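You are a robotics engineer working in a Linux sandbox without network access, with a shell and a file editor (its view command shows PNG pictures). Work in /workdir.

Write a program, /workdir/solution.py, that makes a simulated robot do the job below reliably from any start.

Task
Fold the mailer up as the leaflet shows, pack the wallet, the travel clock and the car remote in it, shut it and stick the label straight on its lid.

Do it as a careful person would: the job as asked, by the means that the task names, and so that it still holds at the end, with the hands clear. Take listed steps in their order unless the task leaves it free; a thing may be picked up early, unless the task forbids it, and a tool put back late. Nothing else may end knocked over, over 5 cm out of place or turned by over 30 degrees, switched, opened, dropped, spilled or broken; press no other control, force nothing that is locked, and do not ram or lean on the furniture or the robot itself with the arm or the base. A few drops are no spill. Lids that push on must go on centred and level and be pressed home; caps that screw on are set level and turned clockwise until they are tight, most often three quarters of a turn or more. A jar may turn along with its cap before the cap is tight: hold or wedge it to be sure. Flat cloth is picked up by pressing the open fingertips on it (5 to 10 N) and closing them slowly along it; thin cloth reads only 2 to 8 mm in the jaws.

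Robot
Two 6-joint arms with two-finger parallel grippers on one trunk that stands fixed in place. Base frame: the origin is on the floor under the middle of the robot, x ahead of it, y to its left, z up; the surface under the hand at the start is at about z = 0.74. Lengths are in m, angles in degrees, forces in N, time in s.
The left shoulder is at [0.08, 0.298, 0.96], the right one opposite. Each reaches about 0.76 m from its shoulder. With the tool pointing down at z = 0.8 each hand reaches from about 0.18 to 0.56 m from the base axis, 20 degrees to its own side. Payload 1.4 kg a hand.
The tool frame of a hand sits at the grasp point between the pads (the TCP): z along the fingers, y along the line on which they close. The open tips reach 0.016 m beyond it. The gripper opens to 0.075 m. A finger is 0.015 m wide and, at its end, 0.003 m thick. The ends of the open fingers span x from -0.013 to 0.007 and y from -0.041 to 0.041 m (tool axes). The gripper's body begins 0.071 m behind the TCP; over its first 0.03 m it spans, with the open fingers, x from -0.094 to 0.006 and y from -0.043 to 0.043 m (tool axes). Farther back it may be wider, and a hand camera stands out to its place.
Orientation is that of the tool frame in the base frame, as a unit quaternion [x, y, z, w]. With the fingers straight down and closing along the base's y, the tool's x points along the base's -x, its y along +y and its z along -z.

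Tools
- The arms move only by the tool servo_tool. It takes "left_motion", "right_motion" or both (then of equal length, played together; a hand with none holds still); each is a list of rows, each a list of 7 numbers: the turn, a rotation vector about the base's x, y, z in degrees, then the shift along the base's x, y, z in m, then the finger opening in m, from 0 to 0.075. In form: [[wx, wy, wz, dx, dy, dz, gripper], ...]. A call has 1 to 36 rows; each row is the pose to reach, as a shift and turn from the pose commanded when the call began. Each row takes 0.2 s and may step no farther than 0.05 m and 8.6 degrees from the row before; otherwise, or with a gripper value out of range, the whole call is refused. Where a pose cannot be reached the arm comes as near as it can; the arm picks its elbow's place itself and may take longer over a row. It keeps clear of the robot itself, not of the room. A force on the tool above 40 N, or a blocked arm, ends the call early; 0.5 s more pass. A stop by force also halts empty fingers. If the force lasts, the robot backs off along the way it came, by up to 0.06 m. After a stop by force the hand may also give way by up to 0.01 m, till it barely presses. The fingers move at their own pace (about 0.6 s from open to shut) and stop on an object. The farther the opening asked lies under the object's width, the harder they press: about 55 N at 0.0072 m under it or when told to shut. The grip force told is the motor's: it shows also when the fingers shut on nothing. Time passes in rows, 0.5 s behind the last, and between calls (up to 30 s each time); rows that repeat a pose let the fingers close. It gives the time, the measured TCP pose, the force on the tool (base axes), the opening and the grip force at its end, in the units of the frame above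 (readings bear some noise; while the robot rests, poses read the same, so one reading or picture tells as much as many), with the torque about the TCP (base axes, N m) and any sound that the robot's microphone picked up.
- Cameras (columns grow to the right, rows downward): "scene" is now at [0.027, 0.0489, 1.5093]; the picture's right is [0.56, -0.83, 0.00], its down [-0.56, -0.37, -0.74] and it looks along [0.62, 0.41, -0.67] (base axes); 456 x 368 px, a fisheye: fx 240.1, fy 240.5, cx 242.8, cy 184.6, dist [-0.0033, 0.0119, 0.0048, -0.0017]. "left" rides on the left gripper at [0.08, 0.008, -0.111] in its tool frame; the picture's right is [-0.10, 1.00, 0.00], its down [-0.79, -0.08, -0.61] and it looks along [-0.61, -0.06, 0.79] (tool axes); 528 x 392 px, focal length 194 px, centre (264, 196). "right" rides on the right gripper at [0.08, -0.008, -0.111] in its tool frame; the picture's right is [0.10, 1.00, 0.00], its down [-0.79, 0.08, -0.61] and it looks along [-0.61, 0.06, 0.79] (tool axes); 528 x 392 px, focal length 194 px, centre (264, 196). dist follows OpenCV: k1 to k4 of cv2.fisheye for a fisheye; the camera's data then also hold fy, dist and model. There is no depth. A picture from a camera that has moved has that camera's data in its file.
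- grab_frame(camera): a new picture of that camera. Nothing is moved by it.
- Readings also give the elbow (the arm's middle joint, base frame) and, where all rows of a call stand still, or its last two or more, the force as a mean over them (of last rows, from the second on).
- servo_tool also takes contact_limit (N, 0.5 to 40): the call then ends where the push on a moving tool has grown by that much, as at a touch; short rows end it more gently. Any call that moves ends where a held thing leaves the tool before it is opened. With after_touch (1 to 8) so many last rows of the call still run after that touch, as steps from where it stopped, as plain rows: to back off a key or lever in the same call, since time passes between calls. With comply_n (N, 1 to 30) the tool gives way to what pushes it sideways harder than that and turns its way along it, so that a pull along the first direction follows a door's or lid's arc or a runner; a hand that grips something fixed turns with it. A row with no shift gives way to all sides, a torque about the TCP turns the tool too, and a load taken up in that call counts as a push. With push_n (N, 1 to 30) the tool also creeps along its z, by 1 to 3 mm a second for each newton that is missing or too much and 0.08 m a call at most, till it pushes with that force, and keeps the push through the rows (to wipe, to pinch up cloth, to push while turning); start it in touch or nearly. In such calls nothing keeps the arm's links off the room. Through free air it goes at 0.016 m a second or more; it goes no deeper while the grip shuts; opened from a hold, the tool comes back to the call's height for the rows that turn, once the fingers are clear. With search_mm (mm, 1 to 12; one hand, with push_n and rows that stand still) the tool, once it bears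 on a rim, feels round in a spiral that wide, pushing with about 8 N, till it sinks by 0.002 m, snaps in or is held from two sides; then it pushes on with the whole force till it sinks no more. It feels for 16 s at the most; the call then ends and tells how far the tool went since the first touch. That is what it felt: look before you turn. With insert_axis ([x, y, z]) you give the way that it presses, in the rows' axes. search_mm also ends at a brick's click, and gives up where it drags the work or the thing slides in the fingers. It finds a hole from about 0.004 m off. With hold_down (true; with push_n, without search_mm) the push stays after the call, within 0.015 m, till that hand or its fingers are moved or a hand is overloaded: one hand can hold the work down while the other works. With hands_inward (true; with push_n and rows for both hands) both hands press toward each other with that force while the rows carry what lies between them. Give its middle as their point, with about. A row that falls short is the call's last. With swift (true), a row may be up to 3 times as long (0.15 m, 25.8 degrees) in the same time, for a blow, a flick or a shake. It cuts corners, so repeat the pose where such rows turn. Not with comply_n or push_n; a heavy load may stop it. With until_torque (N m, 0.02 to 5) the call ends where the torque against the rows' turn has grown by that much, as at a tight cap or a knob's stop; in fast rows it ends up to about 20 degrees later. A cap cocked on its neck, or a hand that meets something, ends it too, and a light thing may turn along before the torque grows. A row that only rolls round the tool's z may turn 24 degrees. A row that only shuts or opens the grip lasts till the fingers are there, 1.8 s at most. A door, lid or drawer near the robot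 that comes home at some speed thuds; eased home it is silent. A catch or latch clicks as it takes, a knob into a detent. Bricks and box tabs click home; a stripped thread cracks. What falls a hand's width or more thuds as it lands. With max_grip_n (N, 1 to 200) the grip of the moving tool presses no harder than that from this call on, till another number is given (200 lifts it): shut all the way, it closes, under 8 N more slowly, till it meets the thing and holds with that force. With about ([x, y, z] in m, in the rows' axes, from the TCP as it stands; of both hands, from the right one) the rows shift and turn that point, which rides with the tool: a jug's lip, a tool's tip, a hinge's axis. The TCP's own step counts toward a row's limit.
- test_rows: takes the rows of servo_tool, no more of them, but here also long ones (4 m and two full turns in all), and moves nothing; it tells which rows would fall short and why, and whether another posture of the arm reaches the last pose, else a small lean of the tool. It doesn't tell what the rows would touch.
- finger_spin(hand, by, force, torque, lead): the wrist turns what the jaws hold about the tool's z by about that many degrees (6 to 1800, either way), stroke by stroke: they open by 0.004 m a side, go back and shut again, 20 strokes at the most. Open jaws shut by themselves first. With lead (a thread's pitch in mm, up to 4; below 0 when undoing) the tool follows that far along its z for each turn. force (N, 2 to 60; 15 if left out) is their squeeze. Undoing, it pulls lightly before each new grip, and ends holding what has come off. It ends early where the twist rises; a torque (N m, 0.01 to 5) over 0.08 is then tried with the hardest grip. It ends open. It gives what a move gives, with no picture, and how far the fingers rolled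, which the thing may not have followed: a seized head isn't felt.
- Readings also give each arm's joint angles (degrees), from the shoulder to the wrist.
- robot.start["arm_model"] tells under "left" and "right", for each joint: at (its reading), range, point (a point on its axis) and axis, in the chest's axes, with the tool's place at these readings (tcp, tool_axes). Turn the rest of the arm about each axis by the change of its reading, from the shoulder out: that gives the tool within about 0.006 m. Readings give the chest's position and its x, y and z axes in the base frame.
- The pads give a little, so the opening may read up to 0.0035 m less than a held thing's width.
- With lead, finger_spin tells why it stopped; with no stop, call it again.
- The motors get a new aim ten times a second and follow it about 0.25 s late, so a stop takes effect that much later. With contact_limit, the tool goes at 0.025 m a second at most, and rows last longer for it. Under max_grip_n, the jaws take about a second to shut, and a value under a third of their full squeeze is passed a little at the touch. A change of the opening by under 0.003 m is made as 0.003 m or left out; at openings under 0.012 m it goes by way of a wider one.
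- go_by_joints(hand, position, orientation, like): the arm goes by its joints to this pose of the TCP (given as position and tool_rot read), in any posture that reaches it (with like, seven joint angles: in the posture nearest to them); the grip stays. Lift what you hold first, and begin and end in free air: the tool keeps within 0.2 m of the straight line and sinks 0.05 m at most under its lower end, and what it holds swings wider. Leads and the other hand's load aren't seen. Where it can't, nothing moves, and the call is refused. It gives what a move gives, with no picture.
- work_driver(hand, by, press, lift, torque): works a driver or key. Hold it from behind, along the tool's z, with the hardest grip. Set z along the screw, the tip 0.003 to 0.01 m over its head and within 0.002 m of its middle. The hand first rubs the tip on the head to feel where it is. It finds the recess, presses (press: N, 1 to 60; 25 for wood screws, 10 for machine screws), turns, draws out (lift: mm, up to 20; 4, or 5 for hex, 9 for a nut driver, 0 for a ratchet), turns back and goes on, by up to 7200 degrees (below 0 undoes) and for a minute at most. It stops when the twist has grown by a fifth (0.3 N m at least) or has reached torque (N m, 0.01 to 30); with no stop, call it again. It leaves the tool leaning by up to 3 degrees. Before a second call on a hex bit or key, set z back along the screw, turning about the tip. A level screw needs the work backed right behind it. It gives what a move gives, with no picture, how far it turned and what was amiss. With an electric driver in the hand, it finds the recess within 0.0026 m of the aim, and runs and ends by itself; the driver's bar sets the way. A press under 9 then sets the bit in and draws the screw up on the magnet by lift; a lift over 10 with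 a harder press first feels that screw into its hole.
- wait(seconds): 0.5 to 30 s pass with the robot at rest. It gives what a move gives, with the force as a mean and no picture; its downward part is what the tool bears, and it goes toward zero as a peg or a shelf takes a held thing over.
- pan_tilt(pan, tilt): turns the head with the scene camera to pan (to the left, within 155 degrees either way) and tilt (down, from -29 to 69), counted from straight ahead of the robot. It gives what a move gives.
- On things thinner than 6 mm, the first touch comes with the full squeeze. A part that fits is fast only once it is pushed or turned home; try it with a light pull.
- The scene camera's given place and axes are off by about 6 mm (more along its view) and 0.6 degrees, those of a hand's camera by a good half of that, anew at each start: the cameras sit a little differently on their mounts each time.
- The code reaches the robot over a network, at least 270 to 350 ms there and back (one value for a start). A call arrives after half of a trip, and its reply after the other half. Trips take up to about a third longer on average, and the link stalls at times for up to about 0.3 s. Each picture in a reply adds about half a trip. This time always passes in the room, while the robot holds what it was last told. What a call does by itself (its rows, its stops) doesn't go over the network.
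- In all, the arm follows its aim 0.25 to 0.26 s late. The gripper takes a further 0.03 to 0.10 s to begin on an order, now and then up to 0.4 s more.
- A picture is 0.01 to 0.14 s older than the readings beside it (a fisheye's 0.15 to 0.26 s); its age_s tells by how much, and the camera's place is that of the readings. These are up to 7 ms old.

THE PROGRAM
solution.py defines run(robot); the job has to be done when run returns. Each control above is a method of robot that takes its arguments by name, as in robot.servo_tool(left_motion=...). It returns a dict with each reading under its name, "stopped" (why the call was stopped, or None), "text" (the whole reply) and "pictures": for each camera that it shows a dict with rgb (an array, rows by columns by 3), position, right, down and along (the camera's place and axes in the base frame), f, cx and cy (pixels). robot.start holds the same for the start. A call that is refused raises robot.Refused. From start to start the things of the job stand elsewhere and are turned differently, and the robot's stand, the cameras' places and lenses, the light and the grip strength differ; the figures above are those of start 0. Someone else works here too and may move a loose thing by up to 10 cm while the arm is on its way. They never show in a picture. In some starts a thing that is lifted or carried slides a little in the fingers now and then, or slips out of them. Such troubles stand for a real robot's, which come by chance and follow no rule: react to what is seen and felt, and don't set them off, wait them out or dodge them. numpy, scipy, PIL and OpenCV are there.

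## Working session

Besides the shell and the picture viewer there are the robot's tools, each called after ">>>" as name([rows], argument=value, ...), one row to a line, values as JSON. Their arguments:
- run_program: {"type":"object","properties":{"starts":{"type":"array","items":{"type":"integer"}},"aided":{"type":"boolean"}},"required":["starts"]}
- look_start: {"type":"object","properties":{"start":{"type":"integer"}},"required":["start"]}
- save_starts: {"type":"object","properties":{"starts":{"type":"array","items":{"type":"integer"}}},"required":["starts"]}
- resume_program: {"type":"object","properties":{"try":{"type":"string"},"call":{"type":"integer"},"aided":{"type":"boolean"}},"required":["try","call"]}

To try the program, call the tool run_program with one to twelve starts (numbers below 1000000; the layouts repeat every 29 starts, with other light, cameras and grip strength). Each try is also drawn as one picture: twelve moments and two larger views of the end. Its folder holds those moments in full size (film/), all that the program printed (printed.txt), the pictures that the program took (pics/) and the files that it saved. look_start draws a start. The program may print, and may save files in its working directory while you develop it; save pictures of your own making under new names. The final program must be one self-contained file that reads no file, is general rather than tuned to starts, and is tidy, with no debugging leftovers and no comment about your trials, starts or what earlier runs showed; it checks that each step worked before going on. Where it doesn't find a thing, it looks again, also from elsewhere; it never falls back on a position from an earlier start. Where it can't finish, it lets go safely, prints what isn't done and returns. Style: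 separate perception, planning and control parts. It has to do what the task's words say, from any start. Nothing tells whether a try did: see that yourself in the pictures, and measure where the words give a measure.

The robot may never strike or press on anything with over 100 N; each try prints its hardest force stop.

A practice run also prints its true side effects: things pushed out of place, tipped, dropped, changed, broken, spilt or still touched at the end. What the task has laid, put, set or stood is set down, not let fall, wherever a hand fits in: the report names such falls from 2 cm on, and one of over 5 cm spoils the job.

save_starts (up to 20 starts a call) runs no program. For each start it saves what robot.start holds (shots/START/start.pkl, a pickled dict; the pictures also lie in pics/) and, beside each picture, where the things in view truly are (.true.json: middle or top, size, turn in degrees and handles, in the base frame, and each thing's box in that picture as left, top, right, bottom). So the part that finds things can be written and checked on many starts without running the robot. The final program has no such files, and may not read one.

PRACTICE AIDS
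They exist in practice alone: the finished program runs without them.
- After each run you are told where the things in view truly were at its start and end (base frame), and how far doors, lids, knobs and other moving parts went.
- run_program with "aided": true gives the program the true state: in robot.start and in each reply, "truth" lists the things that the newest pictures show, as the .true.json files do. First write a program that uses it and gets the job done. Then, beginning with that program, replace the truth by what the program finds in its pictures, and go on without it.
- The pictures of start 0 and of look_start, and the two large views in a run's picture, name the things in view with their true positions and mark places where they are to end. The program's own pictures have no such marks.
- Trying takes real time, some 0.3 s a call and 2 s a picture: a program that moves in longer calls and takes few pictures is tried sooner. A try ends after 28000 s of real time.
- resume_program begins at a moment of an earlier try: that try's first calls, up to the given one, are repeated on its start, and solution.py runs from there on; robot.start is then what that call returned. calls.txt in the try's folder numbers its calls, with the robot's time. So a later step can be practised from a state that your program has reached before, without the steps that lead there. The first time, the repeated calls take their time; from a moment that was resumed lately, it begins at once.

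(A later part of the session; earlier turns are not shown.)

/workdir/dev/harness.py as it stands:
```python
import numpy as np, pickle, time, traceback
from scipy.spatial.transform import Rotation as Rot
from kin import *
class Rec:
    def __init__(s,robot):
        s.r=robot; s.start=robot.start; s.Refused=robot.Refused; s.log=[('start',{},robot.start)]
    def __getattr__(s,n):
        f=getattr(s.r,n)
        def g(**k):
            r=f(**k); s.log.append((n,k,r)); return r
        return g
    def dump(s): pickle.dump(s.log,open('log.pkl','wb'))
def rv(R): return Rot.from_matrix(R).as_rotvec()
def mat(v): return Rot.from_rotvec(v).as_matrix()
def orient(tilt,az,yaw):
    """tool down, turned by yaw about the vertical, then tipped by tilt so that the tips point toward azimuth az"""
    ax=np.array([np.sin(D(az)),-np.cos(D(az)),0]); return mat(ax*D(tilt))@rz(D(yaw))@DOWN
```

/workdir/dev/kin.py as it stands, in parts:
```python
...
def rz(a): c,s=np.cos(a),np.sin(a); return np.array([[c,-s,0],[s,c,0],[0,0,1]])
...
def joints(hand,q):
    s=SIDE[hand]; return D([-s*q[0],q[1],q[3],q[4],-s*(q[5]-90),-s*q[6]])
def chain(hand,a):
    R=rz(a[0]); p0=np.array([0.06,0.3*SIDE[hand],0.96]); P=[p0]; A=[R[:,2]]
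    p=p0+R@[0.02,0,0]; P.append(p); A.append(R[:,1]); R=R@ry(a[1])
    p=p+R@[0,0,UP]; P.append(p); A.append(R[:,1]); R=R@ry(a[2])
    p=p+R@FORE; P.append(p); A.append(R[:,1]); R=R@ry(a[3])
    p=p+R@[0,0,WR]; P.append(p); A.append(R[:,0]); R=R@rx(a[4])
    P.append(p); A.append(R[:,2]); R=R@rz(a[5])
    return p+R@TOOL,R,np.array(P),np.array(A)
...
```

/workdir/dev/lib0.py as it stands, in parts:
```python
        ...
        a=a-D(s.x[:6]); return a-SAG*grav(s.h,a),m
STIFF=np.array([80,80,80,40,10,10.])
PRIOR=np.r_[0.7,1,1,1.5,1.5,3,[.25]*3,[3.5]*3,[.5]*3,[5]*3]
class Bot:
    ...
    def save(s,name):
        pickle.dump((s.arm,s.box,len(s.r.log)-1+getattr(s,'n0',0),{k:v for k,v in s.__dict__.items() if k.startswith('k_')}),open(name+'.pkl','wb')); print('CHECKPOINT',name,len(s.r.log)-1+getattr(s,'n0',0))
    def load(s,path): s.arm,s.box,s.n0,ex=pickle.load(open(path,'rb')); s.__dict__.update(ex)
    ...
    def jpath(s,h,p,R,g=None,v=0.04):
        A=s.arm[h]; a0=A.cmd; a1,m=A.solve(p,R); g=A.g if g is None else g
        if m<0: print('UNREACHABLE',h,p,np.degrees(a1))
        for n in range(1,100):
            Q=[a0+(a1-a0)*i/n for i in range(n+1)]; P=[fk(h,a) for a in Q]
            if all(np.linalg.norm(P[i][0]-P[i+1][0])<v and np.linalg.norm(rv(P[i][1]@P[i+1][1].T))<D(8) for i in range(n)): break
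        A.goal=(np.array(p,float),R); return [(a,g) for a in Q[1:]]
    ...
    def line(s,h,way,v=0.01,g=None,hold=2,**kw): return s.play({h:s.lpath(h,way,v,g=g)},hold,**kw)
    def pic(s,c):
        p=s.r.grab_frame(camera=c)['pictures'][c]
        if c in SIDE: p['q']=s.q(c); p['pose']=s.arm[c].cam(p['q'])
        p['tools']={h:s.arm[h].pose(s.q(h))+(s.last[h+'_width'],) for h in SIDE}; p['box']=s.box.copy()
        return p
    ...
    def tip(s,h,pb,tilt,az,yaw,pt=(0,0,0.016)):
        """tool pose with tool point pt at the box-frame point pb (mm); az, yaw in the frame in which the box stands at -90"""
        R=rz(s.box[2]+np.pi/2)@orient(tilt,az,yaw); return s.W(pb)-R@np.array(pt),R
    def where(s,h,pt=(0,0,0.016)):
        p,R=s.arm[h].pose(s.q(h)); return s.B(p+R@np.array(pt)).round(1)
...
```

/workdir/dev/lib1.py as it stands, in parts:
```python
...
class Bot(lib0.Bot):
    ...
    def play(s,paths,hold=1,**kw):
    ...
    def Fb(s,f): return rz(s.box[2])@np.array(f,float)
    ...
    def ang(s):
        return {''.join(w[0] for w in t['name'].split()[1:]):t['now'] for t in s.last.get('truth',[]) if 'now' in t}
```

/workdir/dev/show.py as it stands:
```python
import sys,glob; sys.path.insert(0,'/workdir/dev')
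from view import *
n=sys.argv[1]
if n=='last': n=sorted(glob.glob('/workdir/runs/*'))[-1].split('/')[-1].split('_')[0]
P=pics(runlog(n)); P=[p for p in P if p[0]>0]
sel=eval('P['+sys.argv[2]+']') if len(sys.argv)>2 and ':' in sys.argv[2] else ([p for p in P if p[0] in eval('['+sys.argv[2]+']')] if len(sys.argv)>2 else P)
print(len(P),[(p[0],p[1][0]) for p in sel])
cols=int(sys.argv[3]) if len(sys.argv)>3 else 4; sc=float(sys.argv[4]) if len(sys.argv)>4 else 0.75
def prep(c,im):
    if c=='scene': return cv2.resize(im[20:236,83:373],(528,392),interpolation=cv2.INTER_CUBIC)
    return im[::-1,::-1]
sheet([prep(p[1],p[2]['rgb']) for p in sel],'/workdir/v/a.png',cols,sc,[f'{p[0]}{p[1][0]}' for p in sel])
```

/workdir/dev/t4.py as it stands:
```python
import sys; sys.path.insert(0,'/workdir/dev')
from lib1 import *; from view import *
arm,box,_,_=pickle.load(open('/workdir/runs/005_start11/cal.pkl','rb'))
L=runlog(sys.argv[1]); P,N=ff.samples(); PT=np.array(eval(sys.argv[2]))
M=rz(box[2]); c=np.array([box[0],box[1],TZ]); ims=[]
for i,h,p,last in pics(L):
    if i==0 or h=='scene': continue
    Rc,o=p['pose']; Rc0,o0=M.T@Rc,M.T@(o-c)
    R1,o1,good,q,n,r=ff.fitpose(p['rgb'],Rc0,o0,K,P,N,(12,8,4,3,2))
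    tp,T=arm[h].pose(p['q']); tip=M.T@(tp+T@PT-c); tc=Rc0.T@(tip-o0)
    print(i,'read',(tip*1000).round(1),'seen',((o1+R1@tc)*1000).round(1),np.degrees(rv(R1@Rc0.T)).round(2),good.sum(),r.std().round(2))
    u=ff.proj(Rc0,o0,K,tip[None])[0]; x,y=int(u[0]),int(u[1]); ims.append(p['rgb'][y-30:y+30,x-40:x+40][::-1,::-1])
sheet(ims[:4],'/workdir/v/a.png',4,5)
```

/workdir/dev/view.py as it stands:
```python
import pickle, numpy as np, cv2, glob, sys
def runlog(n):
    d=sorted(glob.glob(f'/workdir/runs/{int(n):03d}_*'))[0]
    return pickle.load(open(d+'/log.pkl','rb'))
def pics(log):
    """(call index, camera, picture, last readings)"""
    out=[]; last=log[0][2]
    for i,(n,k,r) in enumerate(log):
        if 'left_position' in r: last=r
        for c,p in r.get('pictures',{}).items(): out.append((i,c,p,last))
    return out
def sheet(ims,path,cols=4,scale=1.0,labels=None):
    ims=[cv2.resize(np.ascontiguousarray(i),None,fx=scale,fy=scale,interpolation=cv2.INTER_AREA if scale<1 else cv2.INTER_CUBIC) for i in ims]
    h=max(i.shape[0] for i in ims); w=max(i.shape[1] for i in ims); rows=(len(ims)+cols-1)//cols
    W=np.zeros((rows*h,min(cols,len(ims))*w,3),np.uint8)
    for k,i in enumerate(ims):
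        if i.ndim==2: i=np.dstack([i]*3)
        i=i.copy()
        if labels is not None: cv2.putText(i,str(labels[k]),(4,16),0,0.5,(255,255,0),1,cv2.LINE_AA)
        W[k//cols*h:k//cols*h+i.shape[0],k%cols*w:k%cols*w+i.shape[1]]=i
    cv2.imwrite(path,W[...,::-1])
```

>>> resume_program(try="005_start11", call=25, aided=true)

```text
start 11: the program ran to its end; ended at 103 s after 24 calls; force stops 0; side effects: post box is still touched; picture: runs/015_start11/film.png
truly, at the start (base frame, m): mailer middle [0.388, 0.004, 0.741], turned -81.0 degrees; wallet middle [0.401, 0.49, 0.748], turned 153.0 degrees; mailer inside top [0.392, 0.005, 0.743], turned -81.0 degrees; travel clock middle [0.325, 0.33, 0.748], turned 50.0 degrees; car remote middle [0.535, -0.195, 0.748], turned 34.0 degrees; label middle [0.376, -0.354, 0.815], turned -106.0 degrees; mailer left inner wall middle [0.355, 0.213, 0.741], turned to -0.0 degrees (shut 90.0, open 0.0); mailer left wall top middle [0.361, 0.175, 0.741], turned to -0.0 degrees (shut 90.0, open 0.0); mailer left outer wall middle [0.367, 0.137, 0.741], turned to -0.0 degrees (shut 90.0, open 0.0); label feeder middle [0.422, -0.367, 0.777], turned -106.0 degrees; mailer left back ear middle [0.451, 0.133, 0.741], turned to 0.0 degrees (shut 90.0, open 0.0); mailer left front ear middle [0.288, 0.107, 0.741], turned to -0.0 degrees (shut 90.0, open 0.0); mailer left lid wing middle [0.534, 0.142, 0.741], turned to 0.0 degrees (shut 90.0, open 0.0); mailer back wall middle [0.471, 0.018, 0.741], turned to -0.0 degrees (shut 90.0, open 0.0); mailer front wall middle [0.305, -0.009, 0.741], turned to 0.0 degrees (shut 90.0, open 0.0); mailer lid middle [0.553, 0.031, 0.741], turned to -0.0 degrees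 (shut 90.0, open 0.0)
truly, at the end (base frame, m): mailer middle [0.391, 0.005, 0.741], turned -80.0 degrees; wallet middle [0.401, 0.49, 0.748], turned 153.0 degrees; mailer inside top [0.395, 0.005, 0.743], turned -80.0 degrees; travel clock middle [0.325, 0.33, 0.748], turned 50.0 degrees; car remote middle [0.535, -0.195, 0.748], turned 34.0 degrees; mailer back wall middle [0.474, 0.019, 0.742], turned to 0.0 degrees (shut 90.0, open 0.0); mailer front wall middle [0.308, -0.01, 0.742], turned to 1.0 degrees (shut 90.0, open 0.0); mailer right front ear middle [0.329, -0.124, 0.742], turned to 0.0 degrees (shut 90.0, open 0.0); mailer right back ear middle [0.492, -0.096, 0.742], turned to 0.0 degrees (shut 90.0, open 0.0); mailer right outer wall middle [0.413, -0.127, 0.742], turned to 0.0 degrees (shut 90.0, open 0.0); mailer left back ear middle [0.453, 0.134, 0.742], turned to 0.0 degrees (shut 90.0, open 0.0); mailer lid middle [0.556, 0.033, 0.742], turned to -0.0 degrees (shut 90.0, open 0.0); mailer left outer wall middle [0.368, 0.137, 0.742], turned to 0.1 degrees (shut 90.0, open 0.0); mailer left front ear middle [0.289, 0.105, 0.742], turned to 0.0 degrees (shut 90.0, open 0.0); mailer right lid wing middle [0.574, -0.078, 0.742], turned to 0.0 degrees (shut 90.0, open 0.0); mailer left wall top middle [0.361, 0.175, 0.742], turned to 0.0 degrees (shut 90.0, open 0.0)
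truly, parts that move: mailer left inner wall turns from 90 (shut) to 0 (open) degrees: -0 at the start, -0 to -0 on the way, -0 at the end; mailer left wall top turns from 90 (shut) to 0 (open) degrees: -0 at the start, -0 to -0 on the way, 0 at the end; mailer left outer wall turns from 90 (shut) to 0 (open) degrees: -0 at the start, -0 to 0.1 on the way, 0.1 at the end; mailer left back ear turns from 90 (shut) to 0 (open) degrees: 0 at the start, 0 to 0 on the way, 0 at the end; mailer left front ear turns from 90 (shut) to 0 (open) degrees: -0 at the start, -0 to -0 on the way, 0 at the end; mailer left lid wing turns from 90 (shut) to 0 (open) degrees: 0 at the start, 0 to 0 on the way, 0 at the end; mailer back wall turns from 90 (shut) to 0 (open) degrees: -0 at the start, -0 to -0 on the way, 0 at the end; mailer front wall turns from 90 (shut) to 0 (open) degrees: 0 at the start, 0 to 1 on the way, 1 at the end
 l cmd [25. 25.  3.] is [23.4 22.2 -0.8] F [-3.  -2.2 22.5] w 0.0 
5 8 -4 0.008
  tip [  46.1 -127.7    0.3] [ 0.3 -1.5  1.9] {}
  tip [  47.7 -117.6    0.6] [ 0.7 -4.   0.9] {}
  tip [  48.3 -116.6    0.7] [-1.2 -5.1  0.7] {}
  tip [ 46.4 -97.9  24.4] [-0.5 -0.4 -0.2] {'fw': 0.6}
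  tip [  44.2 -121.5   29.8] [-0.6 -0.1 -1.1] {'fw': 0.6}
12 8 -4 0.003
  tip [  46.2 -127.1    0.9] [ 0.2 -0.9  2.4] {'fw': 0.6}
  tip [  48.5 -115.1    1.1] [ 1.  -2.   1.5] {'fw': 0.6}
  tip [  49.  -113.9    1.6] [ 0.1 -4.7  0.3] {'fw': 0.7}
  tip [ 45.8 -98.6  25.6] [ 1.2 -1.4  1.2] {}
  tip [  44.3 -121.9   29.9] [ 0.2  1.  -0.9] {}
25 8 -4 0.008
  tip [  45.5 -127.     1.4] [ 0.2 -1.2  2.9] {}
  tip [  46.3 -121.5    1.7] [ 0.7 -3.3  4. ] {}
  tip [  48.  -114.2    1.9] [ 0.5 -3.9  2.5] {}
  tip [  41.3 -101.3   26.6] [-0.9  0.   0.1] {'fw': 1.0}
  tip [  41.5 -122.5   31.7] [ 1.5 -0.1 -0.4] {'fw': 1.0}
```

```bash
cd /workdir; python3 dev/t4.py 15 "(0,0.0375,0.016)"; python3 dev/show.py last "0:12" 4 0.75
```

```text
6 read [  48.3 -116.6    0.7] seen [  48.2 -119.9    0.5] [-0.21 -0.34  0.18] 61 0.22
8 read [ 46.4 -97.9  24.4] seen [  46.4 -102.7   22.9] [-0.04 -0.13 -0.75] 85 0.16
13 read [  49.  -113.9    1.6] seen [  47.9 -119.9    0. ] [-0.14 -0.08 -0.59] 78 0.15
15 read [ 45.8 -98.6  25.6] seen [  45.8 -102.7   24.8] [-0.03 -0.09 -0.83] 107 0.16
20 read [  48.  -114.2    1.9] seen [  47.1 -119.8    0.8] [-0.22  0.01 -0.65] 138 0.19
22 read [  41.3 -101.3   26.6] seen [  41.4 -105.9   25.6] [-0.01  0.12 -0.73] 156 0.39
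7 [(6, 'r'), (8, 'r'), (13, 'r'), (15, 'r'), (20, 'r'), (22, 'r'), (24, 's')]
```

View /workdir/v/a.png

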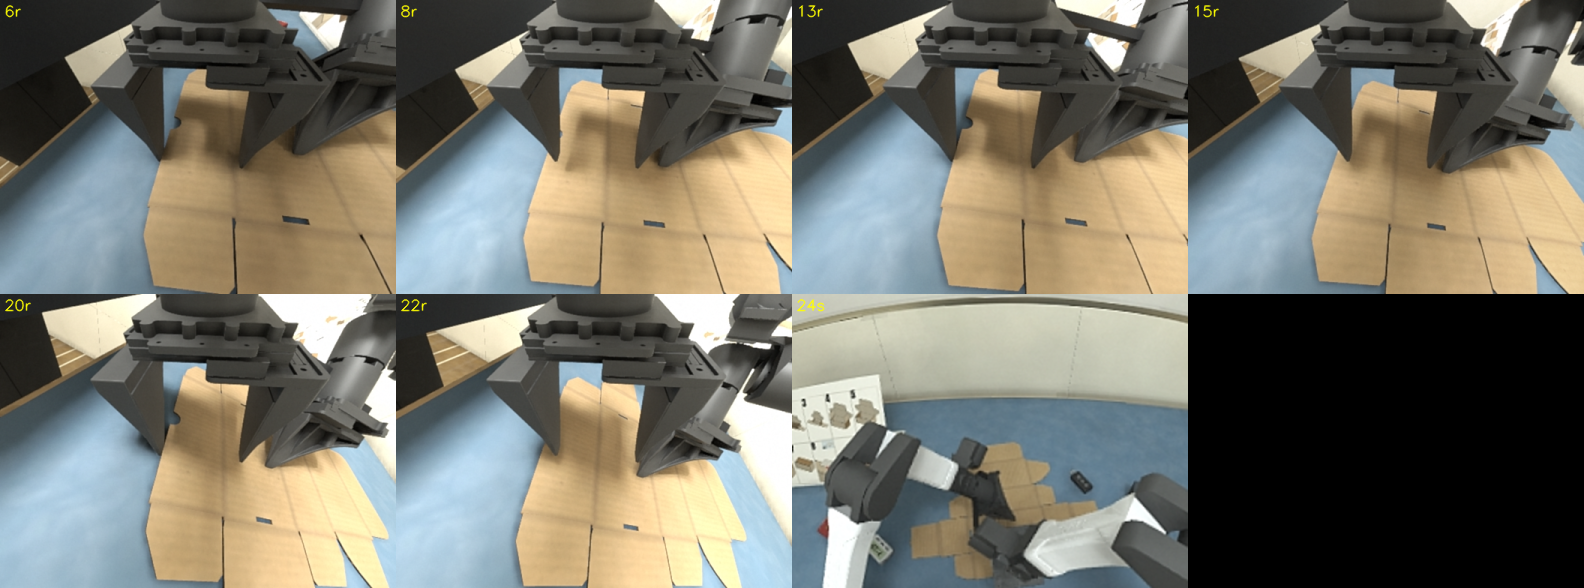

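```bash
cd /workdir; cat > dev/t5.py <<'EOF'
import sys; sys.path.insert(0,'/workdir/dev')
from lib1 import *; from view import *
rows={h:[] for h in SIDE}
for run in (9,12,13,14,15):
    arm,box,_,_=pickle.load(open('/workdir/runs/005_start11/cal.pkl','rb'))
    cmd={h:fk(h,arm[h].cmd) for h in SIDE}
    for n,k,r in runlog(run)[1:]:
        if n!='servo_tool': continue
        for h in SIDE:
            if h+'_motion' in k:
                x=np.array(k[h+'_motion'][-1]); cmd[h]=(cmd[h][0]+x[3:6],mat(D(x[:3]))@cmd[h][1])
                ac=ik(h,*cmd[h])[0]; a=joints(h,r[h+'_joint angles']); p,R,P,A=chain(h,a)
                F=np.array(r.get(h+'_mean force',r[h+'_contact_force'])); Mo=np.array(r[h+'_ft_torque'])
                tau=((np.cross(p-P,F)+Mo)*A).sum(1); rows[h].append(np.r_[a-ac,tau])
                if run==15 and np.linalg.norm(F)>3: print(h,np.degrees(a-ac).round(2),tau.round(2),F,Mo)
X=np.array(rows['left']+rows['right'])
for j in range(6):
    k=(X[:,j]@X[:,6+j])/(X[:,j]@X[:,j]); print(j,k,(X[:,6+j]-k*X[:,j]).std(),X[:,6+j].std())
print([k for k in r if 'left' in k]); print(r['text'][:1500] if 'text' in r else '')
EOF
python3 dev/t5.py
```

```text
left [-0.02 -6.65 -2.4  -2.89 11.98 -3.  ] [ 0.16 -9.   -3.86 -0.64  2.29 -0.55] [-2.61  2.66 22.49] [-0.02 -0.01  0.02]
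right [ 0.41 -0.31  0.26  1.58 -1.38  0.56] [ 0.56  0.26  1.49  1.08 -0.25  0.24] [-4.49 -2.14  1.87] [-0.01  0.   -0.04]
right [ 0.92 -0.01  0.81  2.75 -3.67  1.43] [ 1.31  0.57  1.31  0.83 -0.74  0.28] [-5.33  0.02  0.38] [ 0.01  0.1  -0.05]
right [ 0.01 -0.92 -0.01 -0.05  0.33  0.03] [ 0.07 -1.   -0.37  0.16  0.04  0.02] [-0.6  -0.25  3.61] [ 0.01  0.15 -0.02]
right [ 0.16 -0.36  0.1   1.27 -0.79  0.27] [ 0.34  0.1   1.34  0.97 -0.16  0.13] [-3.7  -2.51  2.16] [0.03 0.08 0.04]
right [ 0.67 -0.18  0.62  2.44 -2.95  1.1 ] [ 0.9   0.63  1.32  0.72 -0.59  0.27] [-4.5  -0.74 -0.13] [ 0.09  0.08 -0.05]
right [ 0.11 -0.81 -0.34  0.32  0.7  -0.1 ] [ 0.13 -1.11 -0.49  0.03  0.17 -0.04] [-0.71 -0.22  3.99] [0.   0.11 0.  ]
right [ 0.69 -0.91  0.24  2.01 -1.03  0.53] [ 0.66 -0.53  1.    0.9  -0.11  0.09] [-4.57 -2.19  4.49] [-0.05  0.22  0.02]
right [ 0.61 -0.49  0.66  1.88 -2.2   0.82] [ 0.72 -0.25  0.69  0.56 -0.28  0.1 ] [-3.69 -0.98  2.53] [0.02 0.19 0.03]
0 56.78167143223109 0.19055323045886013 0.297199019308054
1 75.72987360272705 0.3421060799395843 1.5926825078499252
2 79.5802330221897 0.43191813658257194 0.8589614983080218
3 16.664776473297977 0.23664541774618547 0.3425643179527058
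4 11.096071622031067 0.11456785859279521 0.45744997767997214
5 10.120569505355611 0.052478317703954946 0.1203937316516703
[]
taken
```

```bash
cd /workdir; cat > dev/t5.py <<'EOF'
import sys; sys.path.insert(0,'/workdir/dev')
from lib1 import *; from view import *
data=[]
for run in (7,8,9,12,13,14,15):
    arm,box,_,_=pickle.load(open('/workdir/runs/005_start11/cal.pkl','rb'))
    cmd={h:fk(h,arm[h].cmd) for h in SIDE}
    for n,k,r in runlog(run)[1:]:
        if n!='servo_tool': continue
        for h in SIDE:
            if h+'_motion' in k:
                x=np.array(k[h+'_motion'][-1]); cmd[h]=(cmd[h][0]+x[3:6],mat(D(x[:3]))@cmd[h][1])
                ac=ik(h,*cmd[h])[0]; a=joints(h,r[h+'_joint angles']); p,R,P,A=chain(h,a)
                F=np.array(r.get(h+'_mean force',r[h+'_contact_force']))
                t=p+R@[0,r[h+'_width']/2,0.016]; J=np.cross(A,t-P)
                if np.abs(a-ac).max()>D(1.5) and run>8: data.append((a-ac,J,F))
def res(x):
    Kk=np.array([80,80,80,x[0],x[1],x[2]]); out=[]
    for dq,J,F in data:
        Wm=J/Kk[:,None]; f=np.linalg.lstsq(Wm,dq,rcond=None)[0]; out+=list(np.degrees(Wm@f-dq))
        if show: print(np.degrees(dq).round(1),f.round(1),F,np.degrees(Wm@f-dq).round(1))
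    return np.array(out)
show=False; s=least_squares(res,[20,10,10]); print(s.x,s.fun.std()); show=True; res(s.x)
EOF
python3 dev/t5.py
```

```text
[15.89  11.7   11.032] 0.12487400759936021
[-0.  -3.2 -1.4 -0.4  6.6 -1.5] [-1.   0.8 13. ] [-2.05  1.18 13.68] [ 0.1  0.   0.  -0.   0.   0. ]
[ 1.3 -2.   0.5  4.  -1.5  1.1] [-10.7  -1.1  13.9] [-9.44 -2.08 11.76] [ 0.2  0.2 -0.1  0.   0.1  0. ]
[ 0.1 -3.5 -1.2 -0.9  7.  -1.5] [-0.7  0.8 13.6] [-0.32  1.03 13.8 ] [-0.   0.1 -0.4  0.1 -0.  -0.1]
[ 0.  -4.1 -1.8 -0.8  9.  -1.9] [-1.2  0.5 16.7] [-1.24  1.74 17.64] [-0.1 -0.  -0.1  0.1 -0.1 -0.2]
[-0.1 -5.  -2.  -1.6  9.  -2.2] [-2.1  2.  16.7] [-2.82  2.72 17.85] [ 0.2  0.2 -0.  -0.1  0.1  0.1]
[ 0.4 -0.1  0.5  1.7 -1.1  0.4] [-2.4 -0.4  1.6] [-2.66 -1.52 -0.22] [-0.1  0.  -0.1  0.  -0.   0. ]
[ 0.3  0.2  0.7  2.8 -2.4  0.6] [-4.  -0.6  1.1] [-3.94 -0.7  -0.14] [ 0.3  0.   0.1 -0.   0.2  0.3]
[-0.  -6.7 -2.4 -2.9 12.  -3. ] [-2.5  2.2 22.2] [-2.61  2.66 22.49] [ 0.   0.2 -0.5  0.1  0.   0.2]
[ 0.4 -0.3  0.3  1.6 -1.4  0.6] [-2.3  0.   2.2] [-4.49 -2.14  1.87] [ 0.   0.  -0.1  0.   0.   0. ]
[ 0.9 -0.   0.8  2.7 -3.7  1.4] [-5.2  0.5  1.6] [-5.33  0.02  0.38] [ 0.1  0.1 -0.1  0.   0.  -0. ]
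[ 0.7 -0.2  0.6  2.4 -2.9  1.1] [-4.7  0.2  2.2] [-4.5  -0.74 -0.13] [ 0.2  0.1 -0.1  0.   0.1  0. ]
[ 0.7 -0.9  0.2  2.  -1.   0.5] [-4.6 -0.5  5.8] [-4.57 -2.19  4.49] [ 0.   0.1 -0.1  0.  -0.  -0.1]
[ 0.6 -0.5  0.7  1.9 -2.2  0.8] [-4.7 -0.1  2.9] [-3.69 -0.98  2.53] [ 0.2  0.2 -0.3  0.1  0.1 -0. ]
```

```bash
cd /workdir; sed -i 's/STIFF=np.array(\[80,80,80,40,10,10.\])/STIFF=np.array([80,80,80,16,11.5,11.])/' dev/lib0.py
cat > solution.py <<'EOF'
import sys; sys.path.insert(0,'/workdir/dev')
from lib1 import *
def run(robot):
    b=Bot(robot); b.load('/workdir/runs/005_start11/cal.pkl'); h='right'; l='left'
    try:
        G=0.075; PT=(0,G/2,0.016)
        H=lambda z,F=(0,0,0): b.tip(l,[40,35,z],40,-90,0)+(0,b.Fb(F))
        T=lambda y,z,t=12,F=(0,0,0): b.tip(h,[42,y,z],t,0,90,PT)+(G,b.Fb(F))
        b.play({l:b.jpath(l,*H(60)[:3]), h:b.jpath(h,*T(-130,90)[:3])},2)
        b.line(l,[H(3),H(3,[0,0,-20]),H(3,[0,-4,-25])]); b.rep(l)
        def rep(tag=''): print(tag,'tip',b.where(h,PT),(rz(b.box[2]).T@b.last.get(h+'_mean force',b.last[h+'_contact_force'])).round(1),{k:v for k,v in b.ang().items() if abs(v)>0.05})
        t=12
        b.line(h,[T(-130,30,t),T(-125,10,t),T(-125,1,t),T(-125,1,t,F=(0,0,-1.5))],0.008); rep()
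        b.line(h,[T(-122,0,t,F=(0,2,-1.5)),T(-119,0,t,F=(0,4,-2))],0.002); rep()
        b.line(h,[T(-118,0,t,F=(0,10,-2))],0.002); b.pic(h); rep()
        for fz in (-1,0,0.5,1,1.5,2,2.5,3,4,5):
            b.line(h,[T(-118,0,t,F=(0,10,fz))],0.002); rep(fz)
            if b.where(h,PT)[1]>-105: break
        b.pic(h); b.line(h,[T(-122,30,t)],0.01); rep()
        b.pic('scene')
    finally: b.r.dump()
EOF
```

```text
(no output)
```

>>> resume_program(try="005_start11", call=25, aided=true)

```text
start 11: the program crashed; ended at 76 s after 7 calls; force stops 0; side effects: post box is still touched; picture: runs/016_start11/film.png
truly, at the start (base frame, m): mailer middle [0.388, 0.004, 0.741], turned -81.0 degrees; wallet middle [0.401, 0.49, 0.748], turned 153.0 degrees; mailer inside top [0.392, 0.005, 0.743], turned -81.0 degrees; travel clock middle [0.325, 0.33, 0.748], turned 50.0 degrees; car remote middle [0.535, -0.195, 0.748], turned 34.0 degrees; label middle [0.376, -0.354, 0.815], turned -106.0 degrees; mailer left inner wall middle [0.355, 0.213, 0.741], turned to -0.0 degrees (shut 90.0, open 0.0); mailer left wall top middle [0.361, 0.175, 0.741], turned to -0.0 degrees (shut 90.0, open 0.0); mailer left outer wall middle [0.367, 0.137, 0.741], turned to -0.0 degrees (shut 90.0, open 0.0); label feeder middle [0.422, -0.367, 0.777], turned -106.0 degrees; mailer left back ear middle [0.451, 0.133, 0.741], turned to 0.0 degrees (shut 90.0, open 0.0); mailer left front ear middle [0.288, 0.107, 0.741], turned to -0.0 degrees (shut 90.0, open 0.0); mailer left lid wing middle [0.534, 0.142, 0.741], turned to 0.0 degrees (shut 90.0, open 0.0); mailer back wall middle [0.471, 0.018, 0.741], turned to -0.0 degrees (shut 90.0, open 0.0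); mailer front wall middle [0.305, -0.009, 0.741], turned to 0.0 degrees (shut 90.0, open 0.0); mailer lid middle [0.553, 0.031, 0.741], turned to -0.0 degrees (shut 90.0, open 0.0)
truly, at the end (base frame, m): mailer middle [0.388, 0.004, 0.741], turned -81.0 degrees; wallet middle [0.401, 0.49, 0.748], turned 153.0 degrees; mailer inside top [0.392, 0.005, 0.743], turned -81.0 degrees; travel clock middle [0.325, 0.33, 0.748], turned 50.0 degrees; car remote middle [0.535, -0.195, 0.748], turned 34.0 degrees; mailer back wall middle [0.471, 0.018, 0.741], turned to 0.0 degrees (shut 90.0, open 0.0); mailer front wall middle [0.305, -0.009, 0.742], turned to -0.0 degrees (shut 90.0, open 0.0); mailer right front ear middle [0.324, -0.124, 0.742], turned to 0.0 degrees (shut 90.0, open 0.0); mailer right back ear middle [0.488, -0.098, 0.741], turned to 0.0 degrees (shut 90.0, open 0.0); mailer right outer wall middle [0.409, -0.128, 0.741], turned to 0.0 degrees (shut 90.0, open 0.0); mailer lid middle [0.553, 0.031, 0.742], turned to -0.0 degrees (shut 90.0, open 0.0); mailer left back ear middle [0.451, 0.132, 0.742], turned to 0.0 degrees (shut 90.0, open 0.0); mailer right lid wing middle [0.57, -0.081, 0.741], turned to 0.0 degrees (shut 90.0, open 0.0); mailer left front ear middle [0.288, 0.106, 0.742], turned to 0.0 degrees (shut 90.0, open 0.0); mailer left outer wall middle [0.367, 0.137, 0.742], turned to 0.0 degrees (shut 90.0, open 0.0); mailer left lid wing middle [0.534, 0.142, 0.742], turned to -0.0 degrees (shut 90.0, open 0.0)
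truly, parts that move: mailer left inner wall turns from 90 (shut) to 0 (open) degrees: -0 at the start, -0 to -0 on the way, -0 at the end; mailer left wall top turns from 90 (shut) to 0 (open) degrees: -0 at the start, -0 to -0 on the way, -0 at the end; mailer left outer wall turns from 90 (shut) to 0 (open) degrees: -0 at the start, -0 to -0 on the way, 0 at the end; mailer left back ear turns from 90 (shut) to 0 (open) degrees: 0 at the start, 0 to 0 on the way, 0 at the end; mailer left front ear turns from 90 (shut) to 0 (open) degrees: -0 at the start, -0 to -0 on the way, 0 at the end; mailer left lid wing turns from 90 (shut) to 0 (open) degrees: 0 at the start, 0 to 0 on the way, -0 at the end; mailer back wall turns from 90 (shut) to 0 (open) degrees: -0 at the start, -0 to -0 on the way, 0 at the end; mailer front wall turns from 90 (shut) to 0 (open) degrees: 0 at the start, 0 to 0 on the way, -0 at the end
 l cmd [40. 35.  3.] is [36.6 25.4 -4.4] F [-3.1  1.5 26.2] w 0.0 
 tip [  37.4 -122.     9.7] [ 2.5 -3.6  8.4] {}
 tip [  43.4 -107.6    3.8] [ 1.  -1.6  2.9] {}
 tip [ 31.8 -71.7  11.5] [-0.6 -0.1 -0.4] {}
NOTE right hand out of reach, approached as far as the arm can row 3 (row 3: the arm would meet the other arm; short by 0.004 m and 0.0 degrees)
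Traceback (most recent call last):
  File "solution.py", line 17, in run
    b.line(h,[T(-118,0,t,F=(0,10,fz))],0.002); rep(fz)
    ~~~~~~^^^^^^^^^^^^^^^^^^^^^^^^^^^^^^^^^^^
  File "/workdir/dev/lib0.py", line 82, in line
    def line(s,h,way,v=0.01,g=None,hold=2,**kw): return s.play({h:s.lpath(h,way,v,g=g)},hold,**kw)
                                                        ~~~~~~^^^^^^^^^^^^^^^^^^^^^^^^^^^^^^^^^^^^
  File "/workdir/dev/lib1.py", line 15, in play
    return super().play(out,hold,**kw)
           ~~~~~~~~~~~~^^^^^^^^^^^^^^^
  File "/workdir/dev/lib0.py", line 62, in play
    if 'out of reach' in k: raise RuntimeError(k)
                            ^^^^^^^^^^^^^^^^^^^^^
RuntimeError: right hand out of reach, approached as far as the arm can
```

```bash
cd /workdir; sed -i 's/G=0.075; PT/G=0.04; PT/; s/\[40,35,z\]/[25,30,z]/; s/b.tip(h,\[42,y,z\]/b.tip(h,[35,y,z]/' solution.py
```

```text
(no output)
```

>>> resume_program(try="005_start11", call=25, aided=true)

```text
start 11: the program ran to its end; ended at 92 s after 19 calls; force stops 0; side effects: post box is still touched; picture: runs/017_start11/film.png
truly, at the start (base frame, m): mailer middle [0.388, 0.004, 0.741], turned -81.0 degrees; wallet middle [0.401, 0.49, 0.748], turned 153.0 degrees; mailer inside top [0.392, 0.005, 0.743], turned -81.0 degrees; travel clock middle [0.325, 0.33, 0.748], turned 50.0 degrees; car remote middle [0.535, -0.195, 0.748], turned 34.0 degrees; label middle [0.376, -0.354, 0.815], turned -106.0 degrees; mailer left inner wall middle [0.355, 0.213, 0.741], turned to -0.0 degrees (shut 90.0, open 0.0); mailer left wall top middle [0.361, 0.175, 0.741], turned to -0.0 degrees (shut 90.0, open 0.0); mailer left outer wall middle [0.367, 0.137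, 0.741], turned to -0.0 degrees (shut 90.0, open 0.0); label feeder middle [0.422, -0.367, 0.777], turned -106.0 degrees; mailer left back ear middle [0.451, 0.133, 0.741], turned to 0.0 degrees (shut 90.0, open 0.0); mailer left front ear middle [0.288, 0.107, 0.741], turned to -0.0 degrees (shut 90.0, open 0.0); mailer left lid wing middle [0.534, 0.142, 0.741], turned to 0.0 degrees (shut 90.0, open 0.0); mailer back wall middle [0.471, 0.018, 0.741], turned to -0.0 degrees (shut 90.0, open 0.0); mailer front wall middle [0.305, -0.009, 0.741], turned to 0.0 degrees (shut 90.0, open 0.0); mailer lid middle [0.553, 0.031, 0.741], turned to -0.0 degrees (shut 90.0, open 0.0)
truly, at the end (base frame, m): mailer middle [0.388, 0.004, 0.741], turned -81.0 degrees; wallet middle [0.401, 0.49, 0.748], turned 153.0 degrees; mailer inside top [0.392, 0.005, 0.743], turned -81.0 degrees; travel clock middle [0.325, 0.33, 0.748], turned 50.0 degrees; car remote middle [0.535, -0.195, 0.748], turned 34.0 degrees; mailer back wall middle [0.472, 0.018, 0.741], turned to 0.0 degrees (shut 90.0, open 0.0); mailer front wall middle [0.305, -0.009, 0.742], turned to 0.0 degrees (shut 90.0, open 0.0); mailer right front ear middle [0.325, -0.124, 0.742], turned to 0.0 degrees (shut 90.0, open 0.0); mailer right back ear middle [0.488, -0.098, 0.741], turned to 0.0 degrees (shut 90.0, open 0.0); mailer right outer wall middle [0.409, -0.128, 0.741], turned to 0.0 degrees (shut 90.0, open 0.0); mailer lid middle [0.554, 0.031, 0.741], turned to -0.0 degrees (shut 90.0, open 0.0); mailer left back ear middle [0.452, 0.132, 0.742], turned to 0.0 degrees (shut 90.0, open 0.0); mailer left outer wall middle [0.367, 0.137, 0.742], turned to 0.0 degrees (shut 90.0, open 0.0); mailer left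 front ear middle [0.288, 0.106, 0.742], turned to 0.0 degrees (shut 90.0, open 0.0); mailer right lid wing middle [0.57, -0.081, 0.741], turned to 0.0 degrees (shut 90.0, open 0.0); mailer left lid wing middle [0.535, 0.142, 0.742], turned to -0.0 degrees (shut 90.0, open 0.0)
truly, parts that move: mailer left inner wall turns from 90 (shut) to 0 (open) degrees: -0 at the start, -0 to -0 on the way, -0 at the end; mailer left wall top turns from 90 (shut) to 0 (open) degrees: -0 at the start, -0 to -0 on the way, -0 at the end; mailer left outer wall turns from 90 (shut) to 0 (open) degrees: -0 at the start, -0 to -0 on the way, 0 at the end; mailer left back ear turns from 90 (shut) to 0 (open) degrees: 0 at the start, 0 to 0 on the way, 0 at the end; mailer left front ear turns from 90 (shut) to 0 (open) degrees: -0 at the start, -0 to -0 on the way, 0 at the end; mailer left lid wing turns from 90 (shut) to 0 (open) degrees: 0 at the start, 0 to 0 on the way, -0 at the end; mailer back wall turns from 90 (shut) to 0 (open) degrees: -0 at the start, -0 to -0 on the way, 0 at the end; mailer front wall turns from 90 (shut) to 0 (open) degrees: 0 at the start, 0 to 3 on the way, 0 at the end
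 l cmd [25. 30.  3.] is [21.8 21.1 -4.2] F [-3.4  2.4 26.5] w 0.0 
 tip [  36.4 -126.7    1. ] [ 1.6 -1.3  2.6] {}
 tip [  34.6 -117.1    1.1] [-0.1 -3.7  2.4] {}
 tip [  35.8 -115.2    1.7] [-1.  -8.4 -0.4] {'fw': 0.2}
-1 tip [  35.8 -115.1    1.8] [ 0.3 -8.1  0.2] {'fw': 0.2}
0 tip [  35.8 -114.8    2.6] [ 0.6 -8.1  0.1] {'fw': 0.6}
0.5 tip [  36.  -114.9    3. ] [ 0.1 -8.3 -0.7] {'fw': 0.8}
1 tip [  35.7 -114.6    3.2] [-1.  -6.7 -0.8] {'fw': 0.8}
1.5 tip [  35.7 -114.5    3.3] [-2.  -6.7 -1.3] {'fw': 0.9}
2 tip [  35.9 -114.7    3.3] [ 0.  -7.8 -1.7] {'fw': 0.9}
2.5 tip [  36.  -114.3    3.5] [-0.6 -7.2 -1.7] {'fw': 1.0}
3 tip [  35.9 -114.2    4. ] [ 0.6 -8.5 -1. ] {'fw': 1.5}
4 tip [  36.  -114.1    4.8] [-0.8 -8.2 -2.5] {'fw': 2.2}
5 tip [  36.  -113.7    6. ] [-1.2 -7.3 -2. ] {'fw': 3.0}
 tip [  32.5 -122.6   31.4] [-0.2  0.4 -1.2] {}
```

```bash
cd /workdir; python3 - <<'EOF'
s=open('solution.py').read()
i=s.index("        for fz in"); j=s.index("    finally")
s=s[:i]+'''        b.line(h,[T(-118,0,t,F=(0,10,4))],0.002); rep()
        def arc(a,r,t,F): return T(-49-r*np.cos(D(a)),0.5+r*np.sin(D(a)),t,F)
        for a in (3,6,10,15,20,25,30):
            b.line(h,[arc(a,69,12,(0,10*np.cos(D(a))+3*np.sin(D(a)),3*np.cos(D(a))-10*np.sin(D(a))))],0.002); rep(a)
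        b.pic(h)
        b.line(h,[arc(30,72,12,(0,0,0)),arc(25,85,12,(0,0,0))],0.005); rep()
        b.last=b.r.wait(seconds=3); rep(); b.pic(h); b.save('up')
        b.pic('scene')
'''+s[j:]
open('solution.py','w').write(s)
EOF
```

```text
(no output)
```

>>> resume_program(try="005_start11", call=25, aided=true)

```text
start 11: the program ran to its end; ended at 98 s after 19 calls; force stops 0; side effects: post box is still touched; picture: runs/018_start11/film.png
truly, at the start (base frame, m): mailer middle [0.388, 0.004, 0.741], turned -81.0 degrees; wallet middle [0.401, 0.49, 0.748], turned 153.0 degrees; mailer inside top [0.392, 0.005, 0.743], turned -81.0 degrees; travel clock middle [0.325, 0.33, 0.748], turned 50.0 degrees; car remote middle [0.535, -0.195, 0.748], turned 34.0 degrees; label middle [0.376, -0.354, 0.815], turned -106.0 degrees; mailer left inner wall middle [0.355, 0.213, 0.741], turned to -0.0 degrees (shut 90.0, open 0.0); mailer left wall top middle [0.361, 0.175, 0.741], turned to -0.0 degrees (shut 90.0, open 0.0); mailer left outer wall middle [0.367, 0.137, 0.741], turned to -0.0 degrees (shut 90.0, open 0.0); label feeder middle [0.422, -0.367, 0.777], turned -106.0 degrees; mailer left back ear middle [0.451, 0.133, 0.741], turned to 0.0 degrees (shut 90.0, open 0.0); mailer left front ear middle [0.288, 0.107, 0.741], turned to -0.0 degrees (shut 90.0, open 0.0); mailer left lid wing middle [0.534, 0.142, 0.741], turned to 0.0 degrees (shut 90.0, open 0.0); mailer back wall middle [0.471, 0.018, 0.741], turned to -0.0 degrees (shut 90.0, open 0.0); mailer front wall middle [0.305, -0.009, 0.741], turned to 0.0 degrees (shut 90.0, open 0.0); mailer lid middle [0.553, 0.031, 0.741], turned to -0.0 degrees (shut 90.0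, open 0.0)
truly, at the end (base frame, m): mailer middle [0.388, 0.004, 0.741], turned -81.0 degrees; wallet middle [0.401, 0.49, 0.748], turned 153.0 degrees; mailer inside top [0.392, 0.005, 0.743], turned -81.0 degrees; travel clock middle [0.325, 0.33, 0.748], turned 50.0 degrees; car remote middle [0.535, -0.195, 0.748], turned 34.0 degrees; mailer back wall middle [0.472, 0.017, 0.742], turned to 0.0 degrees (shut 90.0, open 0.0); mailer front wall middle [0.305, -0.009, 0.742], turned to 0.0 degrees (shut 90.0, open 0.0); mailer right front ear middle [0.324, -0.124, 0.742], turned to 0.0 degrees (shut 90.0, open 0.0); mailer right back ear middle [0.488, -0.098, 0.742], turned to 0.0 degrees (shut 90.0, open 0.0); mailer right outer wall middle [0.409, -0.128, 0.742], turned to 0.0 degrees (shut 90.0, open 0.0); mailer lid middle [0.553, 0.031, 0.742], turned to -0.0 degrees (shut 90.0, open 0.0); mailer left back ear middle [0.452, 0.132, 0.742], turned to 0.0 degrees (shut 90.0, open 0.0); mailer left outer wall middle [0.367, 0.136, 0.742], turned to 0.0 degrees (shut 90.0, open 0.0); mailer left front ear middle [0.288, 0.106, 0.742], turned to 0.0 degrees (shut 90.0, open 0.0); mailer right lid wing middle [0.57, -0.081, 0.742], turned to 0.0 degrees (shut 90.0, open 0.0); mailer left lid wing middle [0.535, 0.142, 0.742], turned to -0.0 degrees (shut 90.0, open 0.0)
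truly, parts that move: mailer left inner wall turns from 90 (shut) to 0 (open) degrees: -0 at the start, -0 to -0 on the way, -0 at the end; mailer left wall top turns from 90 (shut) to 0 (open) degrees: -0 at the start, -0 to -0 on the way, -0 at the end; mailer left outer wall turns from 90 (shut) to 0 (open) degrees: -0 at the start, -0 to -0 on the way, 0 at the end; mailer left back ear turns from 90 (shut) to 0 (open) degrees: 0 at the start, 0 to 0 on the way, 0 at the end; mailer left front ear turns from 90 (shut) to 0 (open) degrees: -0 at the start, -0 to -0 on the way, 0 at the end; mailer left lid wing turns from 90 (shut) to 0 (open) degrees: 0 at the start, 0 to 0 on the way, -0 at the end; mailer back wall turns from 90 (shut) to 0 (open) degrees: -0 at the start, -0 to -0 on the way, 0 at the end; mailer front wall turns from 90 (shut) to 0 (open) degrees: 0 at the start, 0 to 14.3 on the way, 0 at the end
 l cmd [25. 30.  3.] is [21.8 21.1 -4.2] F [-3.4  2.4 26.5] w 0.0 
 tip [  36.4 -126.7    1. ] [ 1.6 -1.3  2.6] {}
 tip [  34.6 -117.1    1.1] [-0.1 -3.7  2.4] {}
 tip [  35.7 -115.2    1.7] [-0.1 -8.5  0.7] {}
 tip [  35.7 -114.3    5.8] [ 0.5 -8.4 -1.8] {'fw': 2.9}
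3 tip [  35.8 -114.    10.5] [-1.3 -6.9 -2.1] {'fw': 6.6}
6 tip [  36.  -114.1   11.7] [-1.2 -7.2 -2.9] {'fw': 7.6}
10 tip [  36.2 -113.2   16.2] [-0.3 -7.7 -2.1] {'fw': 11.4}
15 tip [  36.3 -112.6   19.6] [-0.1 -7.8 -2.9] {'fw': 14.3}
20 tip [ 25.2 -67.2  43. ] [ 0.9 -1.8 -0.1] {}
25 tip [ 25.3 -64.1  45.2] [-0.2 -0.9 -0.5] {}
30 tip [ 27.  -63.2  48.1] [-0.2 -0.5 -0.9] {}
 tip [  36.4 -127.    36.2] [-1.3  1.9 -0.6] {}
 tip [  36.4 -127.    36.2] [-0.8  1.  -0.4] {}
CHECKPOINT up 43
```

```bash
cd /workdir; python3 - <<'EOF'
s=open('solution.py').read()
i=s.index("        for a in (3,6"); j=s.index("    finally")
s=s[:i]+'''        def A(a,n=12,f=3): return arc(a,69,12,(0,n*np.cos(D(a))+f*np.sin(D(a)),f*np.cos(D(a))-n*np.sin(D(a))))
        for top in (5,10,15,20):
            b.line(h,[A(a) for a in np.linspace(0,top,6)],0.002); rep(top)
            b.last=b.r.wait(seconds=3); rep()
            b.line(h,[A(a,10,a/top*3) for a in np.linspace(top,0,6)],0.002); rep()
            b.line(h,[A(0,3,0)],0.002); rep()
            b.line(h,[T(-126,1.5,12)],0.002); rep('off')
            b.line(h,[T(-122,0,t,F=(0,2,-1.5)),T(-119,0,t,F=(0,4,-2)),T(-118,0,t,F=(0,10,-2))],0.002); rep('on')
        b.pic(h)
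'''+s[j:]
open('solution.py','w').write(s)
EOF
```

```text
(no output)
```

>>> resume_program(try="005_start11", call=25, aided=true)

```text
start 11: the program ran to its end; ended at 148 s after 32 calls; force stops 0; side effects: post box is still touched; post box front is still touched; picture: runs/019_start11/film.png
truly, at the start (base frame, m): mailer middle [0.388, 0.004, 0.741], turned -81.0 degrees; wallet middle [0.401, 0.49, 0.748], turned 153.0 degrees; mailer inside top [0.392, 0.005, 0.743], turned -81.0 degrees; travel clock middle [0.325, 0.33, 0.748], turned 50.0 degrees; car remote middle [0.535, -0.195, 0.748], turned 34.0 degrees; label middle [0.376, -0.354, 0.815], turned -106.0 degrees; mailer left inner wall middle [0.355, 0.213, 0.741], turned to -0.0 degrees (shut 90.0, open 0.0); mailer left wall top middle [0.361, 0.175, 0.741], turned to -0.0 degrees (shut 90.0, open 0.0); mailer left outer wall middle [0.367, 0.137, 0.741], turned to -0.0 degrees (shut 90.0, open 0.0); label feeder middle [0.422, -0.367, 0.777], turned -106.0 degrees; mailer left back ear middle [0.451, 0.133, 0.741], turned to 0.0 degrees (shut 90.0, open 0.0); mailer left front ear middle [0.288, 0.107, 0.741], turned to -0.0 degrees (shut 90.0, open 0.0); mailer left lid wing middle [0.534, 0.142, 0.741], turned to 0.0 degrees (shut 90.0, open 0.0); mailer back wall middle [0.471, 0.018, 0.741], turned to -0.0 degrees (shut 90.0, open 0.0); mailer front wall middle [0.305, -0.009, 0.741], turned to 0.0 degrees (shut 90.0, open 0.0); mailer lid middle [0.553, 0.031, 0.741], turned to -0.0 degrees (shut 90.0, open 0.0)
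truly, at the end (base frame, m): mailer middle [0.389, 0.003, 0.741], turned -81.0 degrees; wallet middle [0.401, 0.49, 0.748], turned 153.0 degrees; mailer inside top [0.393, 0.004, 0.743], turned -81.0 degrees; travel clock middle [0.325, 0.33, 0.748], turned 50.0 degrees; car remote middle [0.535, -0.195, 0.748], turned 34.0 degrees; mailer front wall middle [0.306, -0.01, 0.743], turned to 2.9 degrees (shut 90.0, open 0.0); mailer back wall middle [0.473, 0.017, 0.741], turned to 0.0 degrees (shut 90.0, open 0.0); mailer right front ear middle [0.326, -0.125, 0.743], turned to 0.0 degrees (shut 90.0, open 0.0); mailer right back ear middle [0.49, -0.098, 0.741], turned to 0.0 degrees (shut 90.0, open 0.0); mailer right outer wall middle [0.411, -0.129, 0.741], turned to 0.0 degrees (shut 90.0, open 0.0); mailer lid middle [0.554, 0.031, 0.741], turned to -0.0 degrees (shut 90.0, open 0.0); mailer left back ear middle [0.452, 0.132, 0.742], turned to 0.0 degrees (shut 90.0, open 0.0); mailer left front ear middle [0.288, 0.105, 0.743], turned to -0.0 degrees (shut 90.0, open 0.0); mailer left outer wall middle [0.367, 0.136, 0.741], turned to 0.0 degrees (shut 90.0, open 0.0); mailer right lid wing middle [0.572, -0.081, 0.741], turned to 0.0 degrees (shut 90.0, open 0.0); mailer left lid wing middle [0.535, 0.142, 0.742], turned to -0.0 degrees (shut 90.0, open 0.0)
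truly, parts that move: mailer left inner wall turns from 90 (shut) to 0 (open) degrees: -0 at the start, -0 to -0 on the way, -0 at the end; mailer left wall top turns from 90 (shut) to 0 (open) degrees: -0 at the start, -0 to -0 on the way, -0 at the end; mailer left outer wall turns from 90 (shut) to 0 (open) degrees: -0 at the start, -0 to -0 on the way, 0 at the end; mailer left back ear turns from 90 (shut) to 0 (open) degrees: 0 at the start, 0 to 0 on the way, 0 at the end; mailer left front ear turns from 90 (shut) to 0 (open) degrees: -0 at the start, -0 to -0 on the way, -0 at the end; mailer left lid wing turns from 90 (shut) to 0 (open) degrees: 0 at the start, 0 to 0 on the way, -0 at the end; mailer back wall turns from 90 (shut) to 0 (open) degrees: -0 at the start, -0 to -0 on the way, 0 at the end; mailer front wall turns from 90 (shut) to 0 (open) degrees: 0 at the start, 0 to 16.6 on the way, 2.9 at the end
 l cmd [25. 30.  3.] is [21.8 21.1 -4.2] F [-3.4  2.4 26.5] w 0.0 
 tip [  36.4 -126.7    1. ] [ 1.6 -1.3  2.6] {}
 tip [  34.6 -117.1    1.1] [-0.1 -3.7  2.4] {}
 tip [  35.8 -115.2    1.7] [-1.  -8.4 -0.4] {'fw': 0.2}
 tip [  35.8 -114.3    6.4] [-1.4 -7.  -2.3] {'fw': 3.4}
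5 tip [  36.2 -113.2   11.5] [-1.4 -8.3 -1.8] {'fw': 7.3}
 tip [  36.2 -113.2   11.5] [-1.6 -8.4 -1.7] {'fw': 7.3}
 tip [  36.  -114.6    3.9] [-0.5 -7.   1.4] {'fw': 1.6}
 tip [  35.3 -117.3    1.1] [-1.5 -0.6  1.6] {}
off tip [  35.9 -126.5    1.1] [-1.7  2.  -0.6] {'fw': 0.2}
on tip [  34.8 -114.7    2.1] [-0.1 -9.2  0.3] {'fw': 0.5}
10 tip [  35.3 -112.    17.3] [  0.3 -10.2  -2.1] {'fw': 12.4}
 tip [  35.4 -111.9   17.3] [-0.2 -9.5 -1.8] {'fw': 12.5}
 tip [  35.1 -114.6    4. ] [-0.6 -7.2  1.6] {'fw': 1.8}
 tip [  34.1 -116.7    1.4] [-0.4 -1.3  1.4] {}
off tip [  35.1 -126.7    1.3] [-1.2  1.6 -0.5] {'fw': 0.1}
on tip [  34.4 -114.4    1.6] [ 0.5 -9.6  0.4] {}
15 tip [  34.6 -111.4   20.5] [-0.5 -8.4 -3.2] {'fw': 14.8}
 tip [  34.8 -111.2   20.6] [-0.6 -8.7 -2.6] {'fw': 14.9}
 tip [  34.8 -114.3    3.9] [ 0.1 -7.8  1.9] {'fw': 1.7}
 tip [  33.4 -117.1    1.6] [ 0.2 -1.1  1.1] {'fw': 0.1}
off tip [  34.5 -125.3    1.4] [-1.5  1.8 -0.7] {}
on tip [  34.5 -114.1    1.6] [-1.1 -8.   0.3] {}
20 tip [  34.8 -110.7   22.5] [-0.9 -8.7 -3.3] {'fw': 16.5}
 tip [  34.8 -110.6   22.6] [-1.  -8.3 -2.4] {'fw': 16.6}
 tip [  35.  -113.7    5.6] [-1.1 -6.7  1.1] {'fw': 3.1}
 tip [  33.4 -116.7    2.7] [ 0.1 -1.   2.3] {'fw': 1.5}
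off tip [  36.5 -126.2    1.3] [ 0.   0.2 -0.6] {'fw': 2.9}
on tip [  35.1 -113.4    1.6] [-0.9 -8.4  0.1] {'fw': 2.9}
```

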